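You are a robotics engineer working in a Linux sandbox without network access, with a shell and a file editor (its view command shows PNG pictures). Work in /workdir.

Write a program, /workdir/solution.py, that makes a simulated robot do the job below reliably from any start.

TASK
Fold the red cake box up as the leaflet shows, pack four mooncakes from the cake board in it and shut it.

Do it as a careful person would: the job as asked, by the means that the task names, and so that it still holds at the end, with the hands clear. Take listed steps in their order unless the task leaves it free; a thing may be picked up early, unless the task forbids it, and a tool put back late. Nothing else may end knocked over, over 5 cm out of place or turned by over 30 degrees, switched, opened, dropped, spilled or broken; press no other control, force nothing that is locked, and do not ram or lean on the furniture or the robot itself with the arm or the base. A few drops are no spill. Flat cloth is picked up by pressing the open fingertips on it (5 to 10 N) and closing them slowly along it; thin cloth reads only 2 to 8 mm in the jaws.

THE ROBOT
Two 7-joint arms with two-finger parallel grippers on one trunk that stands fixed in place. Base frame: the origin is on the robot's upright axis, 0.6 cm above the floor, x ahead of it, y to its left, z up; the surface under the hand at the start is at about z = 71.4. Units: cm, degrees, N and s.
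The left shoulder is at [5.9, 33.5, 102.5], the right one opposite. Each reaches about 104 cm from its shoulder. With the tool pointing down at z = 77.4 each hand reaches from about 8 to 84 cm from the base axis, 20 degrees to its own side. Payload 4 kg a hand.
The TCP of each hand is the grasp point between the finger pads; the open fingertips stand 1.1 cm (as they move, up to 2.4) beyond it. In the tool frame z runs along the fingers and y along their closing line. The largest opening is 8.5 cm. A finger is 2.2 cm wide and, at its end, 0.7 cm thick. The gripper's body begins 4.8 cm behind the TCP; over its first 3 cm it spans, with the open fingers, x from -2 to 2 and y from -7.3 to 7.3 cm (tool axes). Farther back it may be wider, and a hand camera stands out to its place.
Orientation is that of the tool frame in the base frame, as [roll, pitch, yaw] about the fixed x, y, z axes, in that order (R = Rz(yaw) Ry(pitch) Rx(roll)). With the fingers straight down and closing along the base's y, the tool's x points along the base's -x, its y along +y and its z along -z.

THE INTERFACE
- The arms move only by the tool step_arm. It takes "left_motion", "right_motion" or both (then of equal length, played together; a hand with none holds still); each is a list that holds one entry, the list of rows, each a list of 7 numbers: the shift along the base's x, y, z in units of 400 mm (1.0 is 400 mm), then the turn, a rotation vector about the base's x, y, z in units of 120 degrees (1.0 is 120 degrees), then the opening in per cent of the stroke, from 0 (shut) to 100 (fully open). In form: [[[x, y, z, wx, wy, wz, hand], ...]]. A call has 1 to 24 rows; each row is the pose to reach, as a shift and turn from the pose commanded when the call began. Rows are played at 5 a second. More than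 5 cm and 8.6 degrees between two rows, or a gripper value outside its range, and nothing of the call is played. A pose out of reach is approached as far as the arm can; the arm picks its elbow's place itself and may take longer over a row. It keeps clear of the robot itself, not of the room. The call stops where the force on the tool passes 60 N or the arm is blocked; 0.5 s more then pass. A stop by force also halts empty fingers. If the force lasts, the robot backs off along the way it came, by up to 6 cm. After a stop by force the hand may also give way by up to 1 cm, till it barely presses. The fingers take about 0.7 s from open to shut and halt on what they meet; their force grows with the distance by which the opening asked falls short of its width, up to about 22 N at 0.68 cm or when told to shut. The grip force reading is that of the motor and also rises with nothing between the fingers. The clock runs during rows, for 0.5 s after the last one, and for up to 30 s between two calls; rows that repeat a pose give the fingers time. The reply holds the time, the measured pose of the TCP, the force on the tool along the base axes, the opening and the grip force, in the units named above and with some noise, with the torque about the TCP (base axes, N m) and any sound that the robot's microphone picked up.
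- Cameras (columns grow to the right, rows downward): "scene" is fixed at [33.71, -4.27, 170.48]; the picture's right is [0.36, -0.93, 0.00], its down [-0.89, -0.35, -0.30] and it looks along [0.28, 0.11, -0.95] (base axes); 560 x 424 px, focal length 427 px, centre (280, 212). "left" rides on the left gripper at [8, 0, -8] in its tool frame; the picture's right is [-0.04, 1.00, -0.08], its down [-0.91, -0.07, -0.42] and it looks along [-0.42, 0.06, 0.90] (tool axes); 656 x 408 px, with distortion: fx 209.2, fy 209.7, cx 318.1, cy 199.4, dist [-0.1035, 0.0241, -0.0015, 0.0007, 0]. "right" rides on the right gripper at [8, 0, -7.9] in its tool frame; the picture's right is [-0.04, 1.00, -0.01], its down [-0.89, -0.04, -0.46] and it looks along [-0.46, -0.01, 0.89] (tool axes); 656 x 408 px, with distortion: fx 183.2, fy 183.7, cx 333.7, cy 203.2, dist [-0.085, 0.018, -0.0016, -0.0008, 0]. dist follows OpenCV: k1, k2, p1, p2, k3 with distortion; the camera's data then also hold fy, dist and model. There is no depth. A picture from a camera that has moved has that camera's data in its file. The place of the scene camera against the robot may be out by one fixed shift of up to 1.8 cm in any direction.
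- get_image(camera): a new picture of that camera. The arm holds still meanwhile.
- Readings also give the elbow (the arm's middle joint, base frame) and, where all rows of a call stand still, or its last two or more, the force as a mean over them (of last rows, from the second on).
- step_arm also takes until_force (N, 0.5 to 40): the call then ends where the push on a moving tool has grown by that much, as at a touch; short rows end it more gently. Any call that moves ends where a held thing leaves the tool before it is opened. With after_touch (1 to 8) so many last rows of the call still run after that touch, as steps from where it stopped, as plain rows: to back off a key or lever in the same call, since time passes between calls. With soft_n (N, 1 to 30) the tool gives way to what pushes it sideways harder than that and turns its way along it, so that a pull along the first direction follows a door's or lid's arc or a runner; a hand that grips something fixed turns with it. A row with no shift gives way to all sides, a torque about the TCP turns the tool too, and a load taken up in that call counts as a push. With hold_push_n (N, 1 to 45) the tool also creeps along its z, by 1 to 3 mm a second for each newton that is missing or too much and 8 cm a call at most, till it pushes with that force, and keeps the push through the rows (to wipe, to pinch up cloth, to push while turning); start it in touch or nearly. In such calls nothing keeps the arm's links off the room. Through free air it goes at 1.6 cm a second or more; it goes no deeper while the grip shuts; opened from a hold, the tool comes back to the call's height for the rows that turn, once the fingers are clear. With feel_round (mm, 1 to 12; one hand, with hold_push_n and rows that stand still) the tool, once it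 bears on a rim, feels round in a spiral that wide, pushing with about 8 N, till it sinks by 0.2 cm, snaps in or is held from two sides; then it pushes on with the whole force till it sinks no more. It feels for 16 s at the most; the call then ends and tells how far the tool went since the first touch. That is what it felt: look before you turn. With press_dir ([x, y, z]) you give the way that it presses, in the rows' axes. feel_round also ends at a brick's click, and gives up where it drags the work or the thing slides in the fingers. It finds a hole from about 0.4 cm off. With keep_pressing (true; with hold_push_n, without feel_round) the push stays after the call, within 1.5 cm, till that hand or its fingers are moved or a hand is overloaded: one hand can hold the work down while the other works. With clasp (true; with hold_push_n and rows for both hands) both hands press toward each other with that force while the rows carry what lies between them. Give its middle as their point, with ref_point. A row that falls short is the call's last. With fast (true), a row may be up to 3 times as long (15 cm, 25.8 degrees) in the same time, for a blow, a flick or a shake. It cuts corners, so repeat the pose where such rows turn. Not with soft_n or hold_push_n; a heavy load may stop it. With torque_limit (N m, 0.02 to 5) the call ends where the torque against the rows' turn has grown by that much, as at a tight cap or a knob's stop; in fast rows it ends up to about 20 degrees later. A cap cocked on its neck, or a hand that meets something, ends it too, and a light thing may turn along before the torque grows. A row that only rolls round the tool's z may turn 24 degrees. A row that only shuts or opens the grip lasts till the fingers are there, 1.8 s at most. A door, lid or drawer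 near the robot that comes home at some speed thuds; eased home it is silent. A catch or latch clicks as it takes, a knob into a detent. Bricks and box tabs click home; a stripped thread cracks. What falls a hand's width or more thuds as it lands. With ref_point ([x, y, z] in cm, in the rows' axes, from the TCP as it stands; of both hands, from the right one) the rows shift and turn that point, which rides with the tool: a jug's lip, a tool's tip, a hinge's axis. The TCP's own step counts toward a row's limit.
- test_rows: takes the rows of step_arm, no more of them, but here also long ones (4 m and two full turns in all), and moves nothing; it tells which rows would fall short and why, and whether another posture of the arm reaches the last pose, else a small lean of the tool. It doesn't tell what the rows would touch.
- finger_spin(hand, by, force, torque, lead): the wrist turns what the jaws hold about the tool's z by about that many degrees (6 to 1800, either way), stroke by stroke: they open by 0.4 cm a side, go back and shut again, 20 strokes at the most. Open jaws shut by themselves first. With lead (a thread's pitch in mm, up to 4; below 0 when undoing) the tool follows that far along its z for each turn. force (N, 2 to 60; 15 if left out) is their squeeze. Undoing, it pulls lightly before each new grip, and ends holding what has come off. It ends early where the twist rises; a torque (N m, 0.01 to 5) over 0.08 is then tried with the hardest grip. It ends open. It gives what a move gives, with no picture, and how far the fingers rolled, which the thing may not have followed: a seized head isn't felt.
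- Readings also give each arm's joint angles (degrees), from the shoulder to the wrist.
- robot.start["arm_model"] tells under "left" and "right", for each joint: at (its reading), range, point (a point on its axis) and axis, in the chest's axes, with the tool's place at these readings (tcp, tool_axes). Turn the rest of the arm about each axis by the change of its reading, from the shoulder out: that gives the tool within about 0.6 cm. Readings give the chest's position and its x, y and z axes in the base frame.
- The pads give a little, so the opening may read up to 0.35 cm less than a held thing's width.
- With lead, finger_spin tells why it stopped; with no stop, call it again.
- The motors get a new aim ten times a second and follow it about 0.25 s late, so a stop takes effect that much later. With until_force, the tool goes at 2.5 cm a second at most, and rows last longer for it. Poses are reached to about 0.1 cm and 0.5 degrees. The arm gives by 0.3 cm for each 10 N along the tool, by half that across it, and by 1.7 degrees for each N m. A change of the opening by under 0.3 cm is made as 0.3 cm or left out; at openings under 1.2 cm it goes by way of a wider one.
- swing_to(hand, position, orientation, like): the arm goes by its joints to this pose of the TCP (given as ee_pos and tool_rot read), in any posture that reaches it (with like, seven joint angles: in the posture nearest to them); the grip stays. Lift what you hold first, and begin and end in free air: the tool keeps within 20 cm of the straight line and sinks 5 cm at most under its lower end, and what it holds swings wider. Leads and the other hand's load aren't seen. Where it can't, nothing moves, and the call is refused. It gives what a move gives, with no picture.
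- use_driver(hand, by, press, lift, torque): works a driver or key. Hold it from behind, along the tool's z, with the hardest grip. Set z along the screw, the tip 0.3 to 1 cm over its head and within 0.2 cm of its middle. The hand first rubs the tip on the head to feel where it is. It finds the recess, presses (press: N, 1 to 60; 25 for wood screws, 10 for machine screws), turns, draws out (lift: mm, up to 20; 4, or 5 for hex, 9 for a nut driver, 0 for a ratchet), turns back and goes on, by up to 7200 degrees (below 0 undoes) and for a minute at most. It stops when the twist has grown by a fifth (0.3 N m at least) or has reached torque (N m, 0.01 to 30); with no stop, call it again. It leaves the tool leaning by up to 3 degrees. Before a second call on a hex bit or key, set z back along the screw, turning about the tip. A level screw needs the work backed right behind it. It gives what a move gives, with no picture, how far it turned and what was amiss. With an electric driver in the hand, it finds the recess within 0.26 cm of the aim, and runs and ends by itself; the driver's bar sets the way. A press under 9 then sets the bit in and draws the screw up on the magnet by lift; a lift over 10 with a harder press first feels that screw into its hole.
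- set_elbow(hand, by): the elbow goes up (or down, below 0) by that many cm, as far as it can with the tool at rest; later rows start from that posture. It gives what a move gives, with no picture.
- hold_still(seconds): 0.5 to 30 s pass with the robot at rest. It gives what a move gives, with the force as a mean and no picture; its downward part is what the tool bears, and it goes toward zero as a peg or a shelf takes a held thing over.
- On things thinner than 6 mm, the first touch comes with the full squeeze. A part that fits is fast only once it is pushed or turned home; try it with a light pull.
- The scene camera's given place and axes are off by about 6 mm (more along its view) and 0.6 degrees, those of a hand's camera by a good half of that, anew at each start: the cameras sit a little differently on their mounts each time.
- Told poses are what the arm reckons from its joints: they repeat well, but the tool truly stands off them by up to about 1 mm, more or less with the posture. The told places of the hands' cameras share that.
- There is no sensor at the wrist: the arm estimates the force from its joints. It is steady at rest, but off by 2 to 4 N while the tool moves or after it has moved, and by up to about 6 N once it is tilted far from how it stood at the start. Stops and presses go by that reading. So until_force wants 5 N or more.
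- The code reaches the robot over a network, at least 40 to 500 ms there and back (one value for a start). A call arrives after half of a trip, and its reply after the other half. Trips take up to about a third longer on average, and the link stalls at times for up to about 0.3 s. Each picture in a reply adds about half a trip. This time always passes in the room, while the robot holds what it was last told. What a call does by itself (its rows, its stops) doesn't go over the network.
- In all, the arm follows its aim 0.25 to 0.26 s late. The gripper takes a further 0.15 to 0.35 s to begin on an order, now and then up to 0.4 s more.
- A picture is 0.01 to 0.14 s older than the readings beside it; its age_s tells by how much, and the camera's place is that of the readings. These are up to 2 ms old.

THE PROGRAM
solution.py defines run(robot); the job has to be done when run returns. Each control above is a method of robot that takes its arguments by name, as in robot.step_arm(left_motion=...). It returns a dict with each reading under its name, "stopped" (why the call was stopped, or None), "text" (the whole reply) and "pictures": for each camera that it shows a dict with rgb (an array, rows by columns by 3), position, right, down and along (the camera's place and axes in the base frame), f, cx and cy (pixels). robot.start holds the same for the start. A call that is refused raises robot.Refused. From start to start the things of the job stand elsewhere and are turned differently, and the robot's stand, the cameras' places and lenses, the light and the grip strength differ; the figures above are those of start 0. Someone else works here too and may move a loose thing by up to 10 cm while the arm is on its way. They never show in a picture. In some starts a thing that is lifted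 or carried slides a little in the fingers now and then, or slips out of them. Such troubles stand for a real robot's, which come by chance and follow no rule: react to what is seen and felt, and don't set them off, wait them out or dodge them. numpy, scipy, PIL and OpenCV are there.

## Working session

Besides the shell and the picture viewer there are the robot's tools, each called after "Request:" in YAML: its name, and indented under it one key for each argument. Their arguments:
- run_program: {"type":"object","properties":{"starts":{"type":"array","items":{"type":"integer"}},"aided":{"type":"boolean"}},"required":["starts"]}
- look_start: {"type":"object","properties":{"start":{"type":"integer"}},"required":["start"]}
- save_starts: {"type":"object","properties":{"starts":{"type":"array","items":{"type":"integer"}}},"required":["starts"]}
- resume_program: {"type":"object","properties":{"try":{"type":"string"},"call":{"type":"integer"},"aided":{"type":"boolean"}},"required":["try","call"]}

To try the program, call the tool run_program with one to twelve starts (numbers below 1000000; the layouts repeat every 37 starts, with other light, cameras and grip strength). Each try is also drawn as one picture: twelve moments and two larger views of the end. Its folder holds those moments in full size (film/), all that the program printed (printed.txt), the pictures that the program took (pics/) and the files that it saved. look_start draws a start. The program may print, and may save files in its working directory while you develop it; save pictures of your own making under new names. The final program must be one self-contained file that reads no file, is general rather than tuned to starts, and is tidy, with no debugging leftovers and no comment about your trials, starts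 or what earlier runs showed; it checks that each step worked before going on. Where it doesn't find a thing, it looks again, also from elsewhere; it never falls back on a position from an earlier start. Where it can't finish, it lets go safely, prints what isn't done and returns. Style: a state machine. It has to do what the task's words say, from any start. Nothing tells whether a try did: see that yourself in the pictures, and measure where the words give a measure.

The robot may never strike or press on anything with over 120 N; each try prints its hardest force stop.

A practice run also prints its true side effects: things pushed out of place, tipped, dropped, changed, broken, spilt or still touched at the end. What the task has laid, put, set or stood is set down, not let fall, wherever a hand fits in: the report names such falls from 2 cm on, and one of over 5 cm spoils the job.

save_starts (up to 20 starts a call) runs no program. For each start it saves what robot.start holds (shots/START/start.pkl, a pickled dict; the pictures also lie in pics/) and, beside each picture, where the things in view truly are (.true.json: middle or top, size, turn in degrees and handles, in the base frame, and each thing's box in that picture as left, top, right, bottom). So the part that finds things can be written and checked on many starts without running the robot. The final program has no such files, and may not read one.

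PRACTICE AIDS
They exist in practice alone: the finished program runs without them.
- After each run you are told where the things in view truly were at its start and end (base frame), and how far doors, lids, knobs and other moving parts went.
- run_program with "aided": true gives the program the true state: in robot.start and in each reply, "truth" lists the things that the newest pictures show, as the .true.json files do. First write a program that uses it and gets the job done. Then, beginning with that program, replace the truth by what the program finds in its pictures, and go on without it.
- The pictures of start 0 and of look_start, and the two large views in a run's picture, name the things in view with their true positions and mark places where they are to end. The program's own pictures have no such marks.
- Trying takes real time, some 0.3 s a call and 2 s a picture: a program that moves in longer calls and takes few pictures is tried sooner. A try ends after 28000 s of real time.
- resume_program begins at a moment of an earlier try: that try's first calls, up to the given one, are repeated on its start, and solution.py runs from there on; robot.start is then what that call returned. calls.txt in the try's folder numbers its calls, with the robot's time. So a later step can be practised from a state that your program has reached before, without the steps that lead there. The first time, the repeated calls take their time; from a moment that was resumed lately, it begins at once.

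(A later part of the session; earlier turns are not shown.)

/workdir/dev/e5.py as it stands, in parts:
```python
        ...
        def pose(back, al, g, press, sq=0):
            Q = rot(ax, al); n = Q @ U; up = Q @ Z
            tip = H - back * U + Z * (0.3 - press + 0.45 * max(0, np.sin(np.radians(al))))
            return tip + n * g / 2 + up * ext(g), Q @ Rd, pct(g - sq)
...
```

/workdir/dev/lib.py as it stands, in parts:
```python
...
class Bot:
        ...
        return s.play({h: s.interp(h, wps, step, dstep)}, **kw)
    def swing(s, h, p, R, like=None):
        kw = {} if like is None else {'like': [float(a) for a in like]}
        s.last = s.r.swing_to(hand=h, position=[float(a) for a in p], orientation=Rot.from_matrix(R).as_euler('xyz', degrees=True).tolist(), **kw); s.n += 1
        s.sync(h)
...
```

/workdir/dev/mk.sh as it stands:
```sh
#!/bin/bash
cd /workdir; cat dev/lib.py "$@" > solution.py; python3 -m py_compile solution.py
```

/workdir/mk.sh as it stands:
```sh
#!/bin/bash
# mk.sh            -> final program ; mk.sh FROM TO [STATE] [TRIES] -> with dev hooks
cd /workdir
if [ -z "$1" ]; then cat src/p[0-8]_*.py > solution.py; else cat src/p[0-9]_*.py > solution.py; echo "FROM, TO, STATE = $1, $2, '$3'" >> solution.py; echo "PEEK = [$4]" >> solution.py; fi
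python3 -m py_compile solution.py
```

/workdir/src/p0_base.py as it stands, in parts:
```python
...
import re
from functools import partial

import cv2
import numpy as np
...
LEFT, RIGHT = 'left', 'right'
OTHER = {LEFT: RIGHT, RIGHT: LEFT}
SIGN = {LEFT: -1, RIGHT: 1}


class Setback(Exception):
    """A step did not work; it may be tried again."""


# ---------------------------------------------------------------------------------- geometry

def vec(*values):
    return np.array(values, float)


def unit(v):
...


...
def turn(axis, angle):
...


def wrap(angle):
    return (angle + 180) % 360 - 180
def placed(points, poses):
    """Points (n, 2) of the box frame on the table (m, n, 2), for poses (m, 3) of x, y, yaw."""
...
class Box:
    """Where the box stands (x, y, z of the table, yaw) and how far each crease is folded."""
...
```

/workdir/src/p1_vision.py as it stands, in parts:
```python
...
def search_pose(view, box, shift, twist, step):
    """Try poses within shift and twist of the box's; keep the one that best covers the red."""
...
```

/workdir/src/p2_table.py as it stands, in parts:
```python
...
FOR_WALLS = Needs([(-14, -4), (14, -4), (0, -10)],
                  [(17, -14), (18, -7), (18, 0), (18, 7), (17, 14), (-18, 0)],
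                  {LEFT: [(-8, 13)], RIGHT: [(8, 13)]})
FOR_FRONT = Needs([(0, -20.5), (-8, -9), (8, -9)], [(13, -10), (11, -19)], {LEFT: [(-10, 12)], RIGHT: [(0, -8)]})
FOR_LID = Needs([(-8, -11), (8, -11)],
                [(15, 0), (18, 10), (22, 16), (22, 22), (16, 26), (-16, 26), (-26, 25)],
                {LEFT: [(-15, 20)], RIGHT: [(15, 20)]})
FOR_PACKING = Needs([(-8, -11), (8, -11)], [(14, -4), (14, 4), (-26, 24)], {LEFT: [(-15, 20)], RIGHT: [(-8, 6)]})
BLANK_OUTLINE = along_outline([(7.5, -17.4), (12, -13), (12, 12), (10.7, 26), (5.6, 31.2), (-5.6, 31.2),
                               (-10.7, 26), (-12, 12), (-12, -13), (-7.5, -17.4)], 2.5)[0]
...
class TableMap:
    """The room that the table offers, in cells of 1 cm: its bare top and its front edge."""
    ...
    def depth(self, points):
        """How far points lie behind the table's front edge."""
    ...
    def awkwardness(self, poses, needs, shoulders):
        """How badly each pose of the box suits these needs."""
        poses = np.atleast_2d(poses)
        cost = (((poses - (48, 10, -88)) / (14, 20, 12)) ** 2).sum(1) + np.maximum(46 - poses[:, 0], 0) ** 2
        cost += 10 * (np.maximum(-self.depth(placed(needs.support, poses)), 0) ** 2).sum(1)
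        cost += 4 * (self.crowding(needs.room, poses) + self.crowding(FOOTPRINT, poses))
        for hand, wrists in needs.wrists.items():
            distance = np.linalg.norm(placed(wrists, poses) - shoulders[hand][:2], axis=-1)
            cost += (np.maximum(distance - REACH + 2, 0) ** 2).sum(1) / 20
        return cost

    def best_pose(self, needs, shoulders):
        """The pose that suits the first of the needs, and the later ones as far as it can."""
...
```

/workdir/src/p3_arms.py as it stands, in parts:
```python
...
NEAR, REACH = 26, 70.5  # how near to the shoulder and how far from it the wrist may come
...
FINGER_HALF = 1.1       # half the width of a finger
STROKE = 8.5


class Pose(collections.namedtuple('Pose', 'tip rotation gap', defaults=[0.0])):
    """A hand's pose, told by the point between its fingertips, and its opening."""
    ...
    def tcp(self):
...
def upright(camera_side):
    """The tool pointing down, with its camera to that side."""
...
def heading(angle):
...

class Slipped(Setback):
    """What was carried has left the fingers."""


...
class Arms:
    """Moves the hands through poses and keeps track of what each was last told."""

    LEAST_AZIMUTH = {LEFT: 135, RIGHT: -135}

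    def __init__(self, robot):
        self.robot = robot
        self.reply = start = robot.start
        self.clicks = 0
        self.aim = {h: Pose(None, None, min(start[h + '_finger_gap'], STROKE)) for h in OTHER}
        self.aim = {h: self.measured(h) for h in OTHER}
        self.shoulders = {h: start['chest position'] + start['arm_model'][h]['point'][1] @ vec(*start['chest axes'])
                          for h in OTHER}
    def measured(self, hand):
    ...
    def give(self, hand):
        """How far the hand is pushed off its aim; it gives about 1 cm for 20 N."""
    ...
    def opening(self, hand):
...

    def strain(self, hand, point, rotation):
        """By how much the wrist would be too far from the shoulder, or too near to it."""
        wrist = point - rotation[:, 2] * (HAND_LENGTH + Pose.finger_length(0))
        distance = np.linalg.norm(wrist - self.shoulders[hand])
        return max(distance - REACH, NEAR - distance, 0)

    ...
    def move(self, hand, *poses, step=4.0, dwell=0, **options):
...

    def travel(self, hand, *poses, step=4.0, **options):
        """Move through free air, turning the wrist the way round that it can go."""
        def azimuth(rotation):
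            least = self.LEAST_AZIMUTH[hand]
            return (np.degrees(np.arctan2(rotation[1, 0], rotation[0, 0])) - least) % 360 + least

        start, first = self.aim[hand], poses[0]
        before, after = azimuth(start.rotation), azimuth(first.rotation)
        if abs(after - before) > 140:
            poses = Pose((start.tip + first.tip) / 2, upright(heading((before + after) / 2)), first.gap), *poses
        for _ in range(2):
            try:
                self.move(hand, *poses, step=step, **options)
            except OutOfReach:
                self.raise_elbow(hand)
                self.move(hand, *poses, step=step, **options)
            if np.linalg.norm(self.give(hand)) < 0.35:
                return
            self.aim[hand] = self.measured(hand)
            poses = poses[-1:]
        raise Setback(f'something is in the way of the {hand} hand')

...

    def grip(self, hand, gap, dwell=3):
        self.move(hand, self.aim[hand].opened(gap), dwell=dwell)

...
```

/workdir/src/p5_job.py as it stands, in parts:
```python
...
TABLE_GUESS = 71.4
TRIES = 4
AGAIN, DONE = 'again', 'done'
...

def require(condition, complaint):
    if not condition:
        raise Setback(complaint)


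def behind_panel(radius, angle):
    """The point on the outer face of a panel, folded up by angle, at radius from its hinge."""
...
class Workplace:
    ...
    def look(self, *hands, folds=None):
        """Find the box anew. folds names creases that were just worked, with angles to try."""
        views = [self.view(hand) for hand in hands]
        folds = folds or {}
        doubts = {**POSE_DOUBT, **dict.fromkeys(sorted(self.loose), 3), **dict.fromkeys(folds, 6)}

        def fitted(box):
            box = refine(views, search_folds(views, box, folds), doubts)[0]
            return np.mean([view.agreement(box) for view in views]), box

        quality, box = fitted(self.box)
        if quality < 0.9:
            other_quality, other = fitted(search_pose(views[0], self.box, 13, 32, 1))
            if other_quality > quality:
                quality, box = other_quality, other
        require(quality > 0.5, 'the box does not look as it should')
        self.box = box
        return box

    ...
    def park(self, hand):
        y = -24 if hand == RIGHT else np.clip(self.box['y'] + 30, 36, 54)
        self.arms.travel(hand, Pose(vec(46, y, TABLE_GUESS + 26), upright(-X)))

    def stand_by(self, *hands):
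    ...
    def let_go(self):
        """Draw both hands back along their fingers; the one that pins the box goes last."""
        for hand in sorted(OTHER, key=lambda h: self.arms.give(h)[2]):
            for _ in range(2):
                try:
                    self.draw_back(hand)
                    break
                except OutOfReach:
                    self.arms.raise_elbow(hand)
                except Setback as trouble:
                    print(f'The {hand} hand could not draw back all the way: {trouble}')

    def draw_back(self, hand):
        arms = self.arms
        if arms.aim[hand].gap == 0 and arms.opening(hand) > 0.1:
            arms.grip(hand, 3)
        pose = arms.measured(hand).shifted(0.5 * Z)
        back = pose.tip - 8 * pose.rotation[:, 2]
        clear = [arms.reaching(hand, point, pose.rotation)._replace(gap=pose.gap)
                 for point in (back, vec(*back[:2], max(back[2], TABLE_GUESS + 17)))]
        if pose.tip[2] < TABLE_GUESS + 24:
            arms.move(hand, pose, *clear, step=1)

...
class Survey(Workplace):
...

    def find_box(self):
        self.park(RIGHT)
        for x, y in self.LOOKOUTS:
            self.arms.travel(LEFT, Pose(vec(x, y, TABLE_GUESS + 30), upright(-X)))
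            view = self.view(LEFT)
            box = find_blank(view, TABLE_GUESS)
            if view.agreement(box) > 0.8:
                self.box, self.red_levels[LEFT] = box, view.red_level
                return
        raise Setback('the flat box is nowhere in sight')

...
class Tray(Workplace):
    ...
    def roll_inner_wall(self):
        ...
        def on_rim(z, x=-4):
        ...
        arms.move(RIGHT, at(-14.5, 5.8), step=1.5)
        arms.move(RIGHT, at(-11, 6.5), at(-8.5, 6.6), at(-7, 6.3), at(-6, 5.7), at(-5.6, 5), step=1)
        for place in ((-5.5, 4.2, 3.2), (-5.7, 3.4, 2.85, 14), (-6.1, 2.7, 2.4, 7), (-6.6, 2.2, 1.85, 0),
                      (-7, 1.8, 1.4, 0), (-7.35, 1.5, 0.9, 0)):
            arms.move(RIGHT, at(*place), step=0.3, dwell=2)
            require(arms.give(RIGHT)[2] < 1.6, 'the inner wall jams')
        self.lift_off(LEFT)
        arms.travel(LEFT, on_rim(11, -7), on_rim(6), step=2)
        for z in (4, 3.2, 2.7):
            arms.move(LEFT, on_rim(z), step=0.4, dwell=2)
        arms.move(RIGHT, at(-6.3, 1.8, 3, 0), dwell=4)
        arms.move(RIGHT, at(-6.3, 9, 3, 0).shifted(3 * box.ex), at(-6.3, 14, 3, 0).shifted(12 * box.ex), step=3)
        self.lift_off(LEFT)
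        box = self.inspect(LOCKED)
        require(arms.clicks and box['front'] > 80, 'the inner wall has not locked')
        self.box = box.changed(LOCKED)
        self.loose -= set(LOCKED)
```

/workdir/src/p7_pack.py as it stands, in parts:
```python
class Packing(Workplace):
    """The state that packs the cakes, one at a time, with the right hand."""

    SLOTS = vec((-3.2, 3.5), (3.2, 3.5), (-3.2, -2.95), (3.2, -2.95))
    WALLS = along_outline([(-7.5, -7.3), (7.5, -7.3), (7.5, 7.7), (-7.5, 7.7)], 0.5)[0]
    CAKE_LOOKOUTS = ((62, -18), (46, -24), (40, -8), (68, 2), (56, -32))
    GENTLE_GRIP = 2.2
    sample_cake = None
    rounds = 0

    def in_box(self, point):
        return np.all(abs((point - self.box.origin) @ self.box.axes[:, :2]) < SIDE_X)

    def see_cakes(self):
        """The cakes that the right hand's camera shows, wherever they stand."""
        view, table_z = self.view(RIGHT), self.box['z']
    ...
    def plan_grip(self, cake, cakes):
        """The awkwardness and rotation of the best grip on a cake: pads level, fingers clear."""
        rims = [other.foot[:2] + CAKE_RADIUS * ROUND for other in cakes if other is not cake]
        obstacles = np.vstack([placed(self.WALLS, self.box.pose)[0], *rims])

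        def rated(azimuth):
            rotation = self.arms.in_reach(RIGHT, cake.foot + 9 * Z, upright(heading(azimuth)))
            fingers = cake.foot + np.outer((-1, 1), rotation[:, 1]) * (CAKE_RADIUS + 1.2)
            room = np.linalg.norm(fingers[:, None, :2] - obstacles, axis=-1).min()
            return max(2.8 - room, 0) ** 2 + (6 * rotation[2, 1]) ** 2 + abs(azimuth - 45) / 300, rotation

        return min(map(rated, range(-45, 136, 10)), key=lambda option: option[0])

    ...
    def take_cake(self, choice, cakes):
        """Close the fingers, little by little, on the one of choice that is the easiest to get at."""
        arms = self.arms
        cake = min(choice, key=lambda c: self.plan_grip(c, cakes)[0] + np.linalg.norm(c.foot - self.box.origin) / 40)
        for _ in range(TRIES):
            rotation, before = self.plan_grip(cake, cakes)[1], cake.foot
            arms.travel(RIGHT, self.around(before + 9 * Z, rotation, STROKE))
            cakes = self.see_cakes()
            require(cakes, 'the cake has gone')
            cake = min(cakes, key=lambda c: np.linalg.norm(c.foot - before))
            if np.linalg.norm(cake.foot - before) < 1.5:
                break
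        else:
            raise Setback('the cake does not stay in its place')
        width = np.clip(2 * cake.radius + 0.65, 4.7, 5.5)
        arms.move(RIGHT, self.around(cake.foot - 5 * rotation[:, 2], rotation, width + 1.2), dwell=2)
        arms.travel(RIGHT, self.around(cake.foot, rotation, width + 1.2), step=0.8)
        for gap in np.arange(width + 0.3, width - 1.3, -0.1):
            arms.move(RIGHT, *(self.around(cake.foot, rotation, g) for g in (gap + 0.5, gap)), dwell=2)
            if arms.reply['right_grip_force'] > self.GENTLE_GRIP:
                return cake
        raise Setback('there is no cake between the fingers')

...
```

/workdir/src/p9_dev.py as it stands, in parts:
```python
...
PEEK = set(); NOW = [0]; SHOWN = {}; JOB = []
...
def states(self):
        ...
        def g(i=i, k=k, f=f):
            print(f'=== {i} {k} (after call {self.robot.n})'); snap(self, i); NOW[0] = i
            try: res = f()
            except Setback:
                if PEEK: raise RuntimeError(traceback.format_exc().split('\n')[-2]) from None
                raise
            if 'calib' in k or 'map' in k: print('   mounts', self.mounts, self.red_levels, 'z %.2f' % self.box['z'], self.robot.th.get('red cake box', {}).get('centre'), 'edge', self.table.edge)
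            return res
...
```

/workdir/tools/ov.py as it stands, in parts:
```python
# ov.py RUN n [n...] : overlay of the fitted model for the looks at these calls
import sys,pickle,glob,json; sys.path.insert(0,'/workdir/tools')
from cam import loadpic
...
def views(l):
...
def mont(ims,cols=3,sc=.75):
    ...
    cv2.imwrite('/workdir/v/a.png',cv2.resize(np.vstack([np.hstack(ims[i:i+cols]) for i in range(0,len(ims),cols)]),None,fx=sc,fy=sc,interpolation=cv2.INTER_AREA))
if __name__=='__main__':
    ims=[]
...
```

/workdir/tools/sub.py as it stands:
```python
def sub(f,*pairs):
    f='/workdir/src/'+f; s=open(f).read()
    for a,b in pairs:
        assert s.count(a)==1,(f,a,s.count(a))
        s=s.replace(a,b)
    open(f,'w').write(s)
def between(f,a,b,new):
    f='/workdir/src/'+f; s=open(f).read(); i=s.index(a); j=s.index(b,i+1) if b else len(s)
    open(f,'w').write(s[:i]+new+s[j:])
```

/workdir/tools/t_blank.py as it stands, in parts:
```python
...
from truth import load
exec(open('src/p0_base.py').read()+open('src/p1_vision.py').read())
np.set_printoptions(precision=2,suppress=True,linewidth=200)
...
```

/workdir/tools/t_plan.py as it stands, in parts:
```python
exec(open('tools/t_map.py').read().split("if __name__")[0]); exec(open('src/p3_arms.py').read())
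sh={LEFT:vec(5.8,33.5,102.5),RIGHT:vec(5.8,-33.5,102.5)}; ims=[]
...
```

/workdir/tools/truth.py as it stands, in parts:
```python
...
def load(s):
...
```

```bash
cd /workdir && python3 - <<'E'
exec(open('tools/sub.py').read())
sub('p3_arms.py',("""class Slipped(Setback):""",'''def attitude(rotation):
    """A hand's rotation as its lean about x and y from pointing down, and its camera's azimuth."""
    axis = np.cross(-Z, rotation[:, 2]) + 1e-9 * X
    lean = np.degrees(np.arccos(np.clip(-rotation[2, 2], -1, 1)))
    camera_side = turn(axis, -lean) @ rotation[:, 0]
    return vec(*unit(axis)[:2] * lean, np.degrees(np.arctan2(camera_side[1], camera_side[0])))


def from_attitude(lean_x, lean_y, azimuth):
    return Rotation.from_rotvec((lean_x, lean_y, 0), degrees=True).as_matrix() @ upright(heading(azimuth))


class Slipped(Setback):'''),
("    LEAST_AZIMUTH = {LEFT: 135, RIGHT: -135}\n","    MIDDLE_AZIMUTH = {LEFT: 315, RIGHT: 45}     # with the last joint in the middle of its range\n    ELBOW_OUT = [-15, 30, -45, 85, 20, 75, 145]\n"))
between('p3_arms.py',"    def travel(","        for _ in range(2):",'''    def travel(self, hand, first, *poses, step=4.0):
        """Move through free air, turning the wrist the way round that it can go."""
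        start, middle = self.aim[hand], self.MIDDLE_AZIMUTH[hand]
        before, after = attitude(start.rotation), attitude(first.rotation)
        by_joint = middle + SIGN[hand] * self.reply[hand + '_joint angles'][-1]
        before[2], after[2] = by_joint + wrap(before[2] - by_joint), middle + wrap(after[2] - middle)
        count = 1 + int(np.linalg.norm(after - before) / 30)
        way = [Pose(start.tip + (first.tip - start.tip) * t, from_attitude(*before + (after - before) * t), first.gap)
               for t in np.arange(1, count) / count]
        poses = first, *poses
''')
between('p3_arms.py',"        for _ in range(2):\n            try:","    def grip(",'''        try:
            self.move(hand, *way, *poses, step=step)
        except OutOfReach:
            self.raise_elbow(hand)
            self.move(hand, *poses, step=step)
        if np.linalg.norm(self.give(hand)) > 0.35:
            self.aim[hand] = self.measured(hand)
            self.move(hand, poses[-1], step=step)
        require(np.linalg.norm(self.give(hand)) <= 0.35, f'something is in the way of the {hand} hand')

    def swing(self, hand, pose):
        """Go to a pose by the joints, so that the arm ends with its elbow out."""
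        self.grip(hand, pose.gap)
        self.reply = self.robot.swing_to(
            hand=hand, position=pose.tcp.tolist(), like=self.ELBOW_OUT,
            orientation=Rotation.from_matrix(pose.rotation).as_euler('xyz', degrees=True).tolist())
        self.aim[hand] = self.measured(hand)

    def raise_elbow(self, hand):
        self.reply = self.robot.set_elbow(hand=hand, by=25)

''')
sub('p5_job.py',('''def require(condition, complaint):
    if not condition:
        raise Setback(complaint)


''',''),("TRIES = 4","TRIES = 5"),
("""        if quality < 0.9:
            other_quality, other = fitted(search_pose(views[0], self.box, 13, 32, 1))
            if other_quality > quality:
                quality, box = other_quality, other
""","""        for good_enough, *search in ((0.85, 13, 32, 1), (0.6, 30, 180, 2)):
            if quality < good_enough:
                quality, box = max((quality, box), fitted(search_pose(views[0], self.box, *search)), key=first)
"""),
("""        y = -24 if hand == RIGHT else np.clip(self.box['y'] + 30, 36, 54)
        self.arms.travel(hand, Pose(vec(46, y, TABLE_GUESS + 26), upright(-X)))
""","""        y, azimuth = (-26, 180) if hand == RIGHT else (np.clip(self.box['y'] + 30, 34, 54), 200)
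        self.arms.travel(hand, Pose(vec(46, y, TABLE_GUESS + 26), upright(heading(azimuth))))

    def untangle(self):
        \"\"\"Bring each arm in front of its shoulder, with its elbow out.\"\"\"
        for hand in sorted(OTHER, key=lambda h: SIGN[h] * self.arms.aim[h].tip[1]):
            self.arms.swing(hand, Pose(vec(48, -SIGN[hand] * 26, TABLE_GUESS + 32), upright(-X)))
"""),
("""        if arms.aim[hand].gap == 0 and arms.opening(hand) > 0.1:
            arms.grip(hand, 3)
""","""        if arms.opening(hand) > 0.1:
            arms.grip(hand, np.clip(arms.opening(hand) + 0.8, 3, STROKE))
"""),
("""    def find_box(self):
        self.park(RIGHT)
""","""    def find_box(self):
        self.untangle()
"""),
("""        for z in (4, 3.2, 2.7):
            arms.move(LEFT, on_rim(z), step=0.4, dwell=2)
""","""        arms.move(LEFT, on_rim(4), on_rim(3.1), step=0.3, dwell=4)
"""))
sub('p0_base.py',('''    """A step did not work; it may be tried again."""

''','''    """A step did not work; it may be tried again."""


def require(condition, complaint):
    if not condition:
        raise Setback(complaint)

'''),("SIGN = {LEFT: -1, RIGHT: 1}\n","SIGN = {LEFT: -1, RIGHT: 1}\nfirst = itemgetter(0)\n"),("from functools import partial\n","from functools import partial\nfrom operator import itemgetter\n"))
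s=open('src/p3_arms.py').read(); i=s.index("    def travel("); j=s.index("    def swing(")
import re
s=s[:i]+re.sub(r'\bfirst\b','goal',s[i:j])+s[j:]; open('src/p3_arms.py','w').write(s)
sub('p7_pack.py',("key=lambda option: option[0])","key=first)"),
("""        arms = self.arms
        cake = min(choice""","""        arms = self.arms
        notch = self.GRIP_STEP * FULL_SQUEEZE / max(arms.squeeze(RIGHT), 20)
        cake = min(choice"""),
("np.arange(width + 0.3, width - 1.3, -0.1)","np.arange(width + 0.3, width - 1.3, -notch)"),
("arms.reply['right_grip_force'] > self.GENTLE_GRIP","arms.squeeze(RIGHT) > self.GENTLE_GRIP"),
("    GENTLE_GRIP = 2.2\n","    GENTLE_GRIP, GRIP_STEP = 2.2, 2.5\n"))
sub('p3_arms.py',("STROKE = 8.5\n","STROKE = 8.5\nFULL_SQUEEZE = 0.68     # how far under a thing's width the jaws reach their full force\n"),
("""    def strain(self""","""    def squeeze(self, hand):
        return self.reply[hand + '_grip_force']

    def strain(self"""))
E
cat > tools/maps.py <<'E'
import sys; A=sys.argv[1:]; sys.argv=['x']; sys.path.insert(0,'/workdir/tools')
exec(open('/workdir/tools/ov.py').read().split("if __name__")[0]); import os
SH={LEFT:vec(5.9,33.5,102.5),RIGHT:vec(5.9,-33.5,102.5)}
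ims=[]
for r in A:
    d,b,t,n=pickle.load(open(f'/workdir/runs/{r}/state3.pkl','rb')); T=TableMap.__new__(TableMap); vars(T).update(t)
    im=np.dstack([np.where(T.clearance>0,200,90)]*3).astype(np.uint8); im[T.depth(T.CELLS)<0]//=2
    im=cv2.resize(im,None,fx=3,fy=3,interpolation=0); txt=[]
    P=[Box(**b).pose]+[T.best_pose(n,SH) for n in ((FOR_WALLS,FOR_FRONT,FOR_LID),(FOR_FRONT,FOR_LID),(FOR_LID,FOR_PACKING),(FOR_PACKING,))]
    for p,c,n in zip(P,((0,0,0),(0,0,255),(0,160,0),(255,0,0),(0,200,255)),(FOR_WALLS,FOR_WALLS,FOR_FRONT,FOR_LID,FOR_PACKING)):
        cv2.polylines(im,[np.round((placed(BLANK_OUTLINE,p)[0]-T.CORNER)*3).astype(np.int32)[:,::-1]],True,c,1); txt.append('%s %.0f'%(np.round(p).astype(int),T.awkwardness(p,n,SH)[0]))
    print(r,*txt); im=im[::-1,::-1][60:].copy(); cv2.putText(im,r[4:],(5,20),0,.6,(255,255,255),2); ims.append(im)
mont(ims,min(4,len(ims)),.85)
E
python3 tools/maps.py 055_start{1,2,26,31,32} 051_start8 051_start33
```

```text
055_start1 [ 53  15 -69] 6 [ 48  18 -89] 0 [ 56  15 -89] 0 [ 48  17 -86] 2 [ 50   8 -86] 0
055_start2 [ 50  18 -81] 2 [ 49  18 -86] 1 [ 49  18 -86] 0 [ 46  15 -77] 2 [ 46  11 -86] 0
055_start26 [ 48  16 -32] 27 [ 45  10 -83] 2 [ 45  11 -98] 2 [ 45  10 -83] 3 [ 45   7 -89] 1
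055_start31 [64 21 36] 132 [  54   24 -107] 5 [  54   24 -107] 4 [  53   25 -104] 4 [ 61   9 -71] 7
055_start32 [ 45  17 -43] 105 [ 47  18 -89] 0 [ 47  16 -92] 0 [ 46  15 -86] 0 [ 46  13 -89] 0
051_start8 [60 16 52] 144 [ 49  17 -89] 0 [  57   12 -101] 2 [ 49  17 -89] 1 [ 50   7 -86] 0
051_start33 [ 48   6 -88] 5 [ 48  10 -89] 0 [ 48  10 -89] 0 [ 48   8 -89] 0 [ 47   8 -89] 0
```

View /workdir/v/a.png

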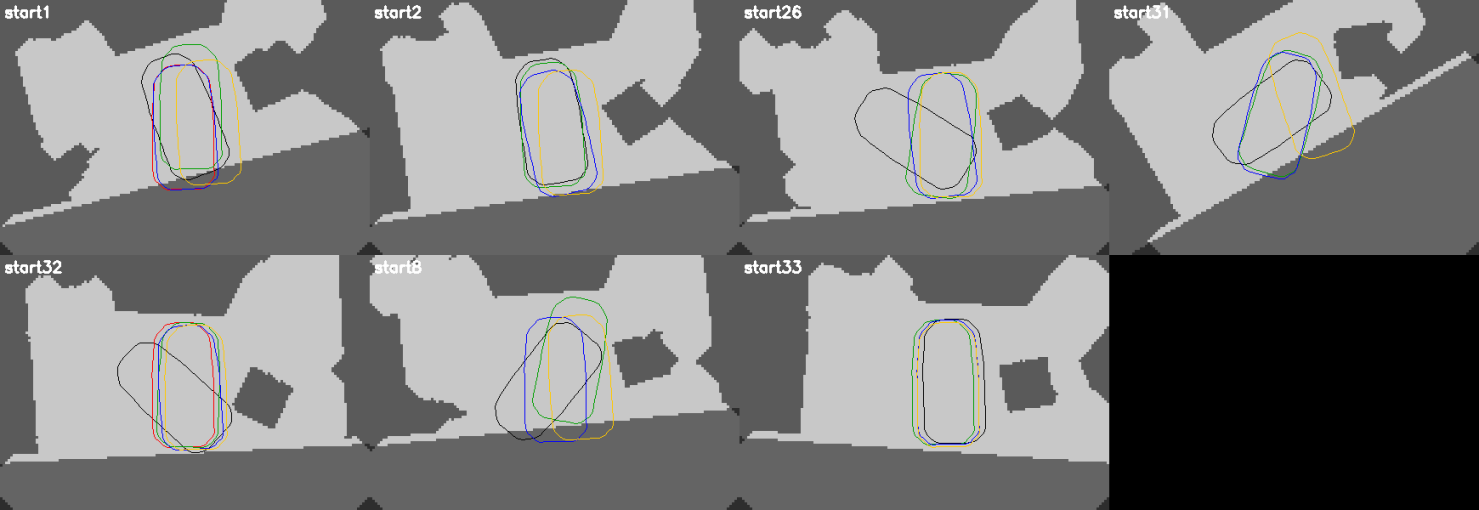

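```bash
cd /workdir && python3 - <<'E'
exec(open('tools/sub.py').read())
sub('p2_table.py',("""[(13, -10), (11, -19)], {LEFT: [(-10, 12)], RIGHT: [(0, -8)]})""","""
                  [(13, -10), (11, -19)],
                  {LEFT: [(-10, 12)], RIGHT: [(0, -8), (0, -19)]})"""),("(8, -9)], \n","(8, -9)],\n"),
("""            distance = np.linalg.norm(placed(wrists, poses) - shoulders[hand][:2], axis=-1)
            cost += (np.maximum(distance - REACH + 2, 0) ** 2).sum(1) / 20
""","""            places = placed(wrists, poses)
            stretch = np.linalg.norm(places - shoulders[hand][:2], axis=-1) - REACH + 2
            crossing = SIGN[hand] * places[..., 1] - 20
            cost += (np.maximum(stretch, 0) ** 2 / 20 + np.maximum(crossing, 0) ** 2 / 3).sum(1)
"""))
sub('p9_dev.py',("if PEEK: raise","if i in PEEK: raise"))
E
python3 tools/maps.py 055_start{1,2,26,31,32} 051_start8 051_start33; ./mk.sh 0 12 "" 12
```

```text
055_start1 [ 53  15 -69] 6 [ 48  18 -89] 0 [ 56  15 -89] 0 [ 48  19 -95] 1 [ 50   8 -86] 0
055_start2 [ 50  18 -81] 2 [ 49  18 -86] 1 [ 49  18 -86] 0 [ 46  23 -95] 1 [ 46  11 -86] 0
055_start26 [ 48  16 -32] 28 [ 45  10 -83] 2 [ 45  11 -98] 2 [ 45  10 -83] 3 [ 45   7 -89] 1
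055_start31 [64 21 36] 220 [  54   23 -104] 4 [ 62  17 -92] 1 [  53   25 -104] 4 [ 61   9 -71] 7
055_start32 [ 45  17 -43] 106 [ 47  18 -89] 0 [ 47  16 -92] 0 [ 47  14 -86] 1 [ 46  13 -92] 1
051_start8 [60 16 52] 181 [ 49  17 -89] 0 [  57   12 -101] 2 [ 49  17 -89] 1 [ 50   7 -86] 0
051_start33 [ 48   6 -88] 5 [ 48  10 -89] 0 [ 48  10 -89] 0 [ 48   8 -89] 0 [ 47   8 -89] 0
```

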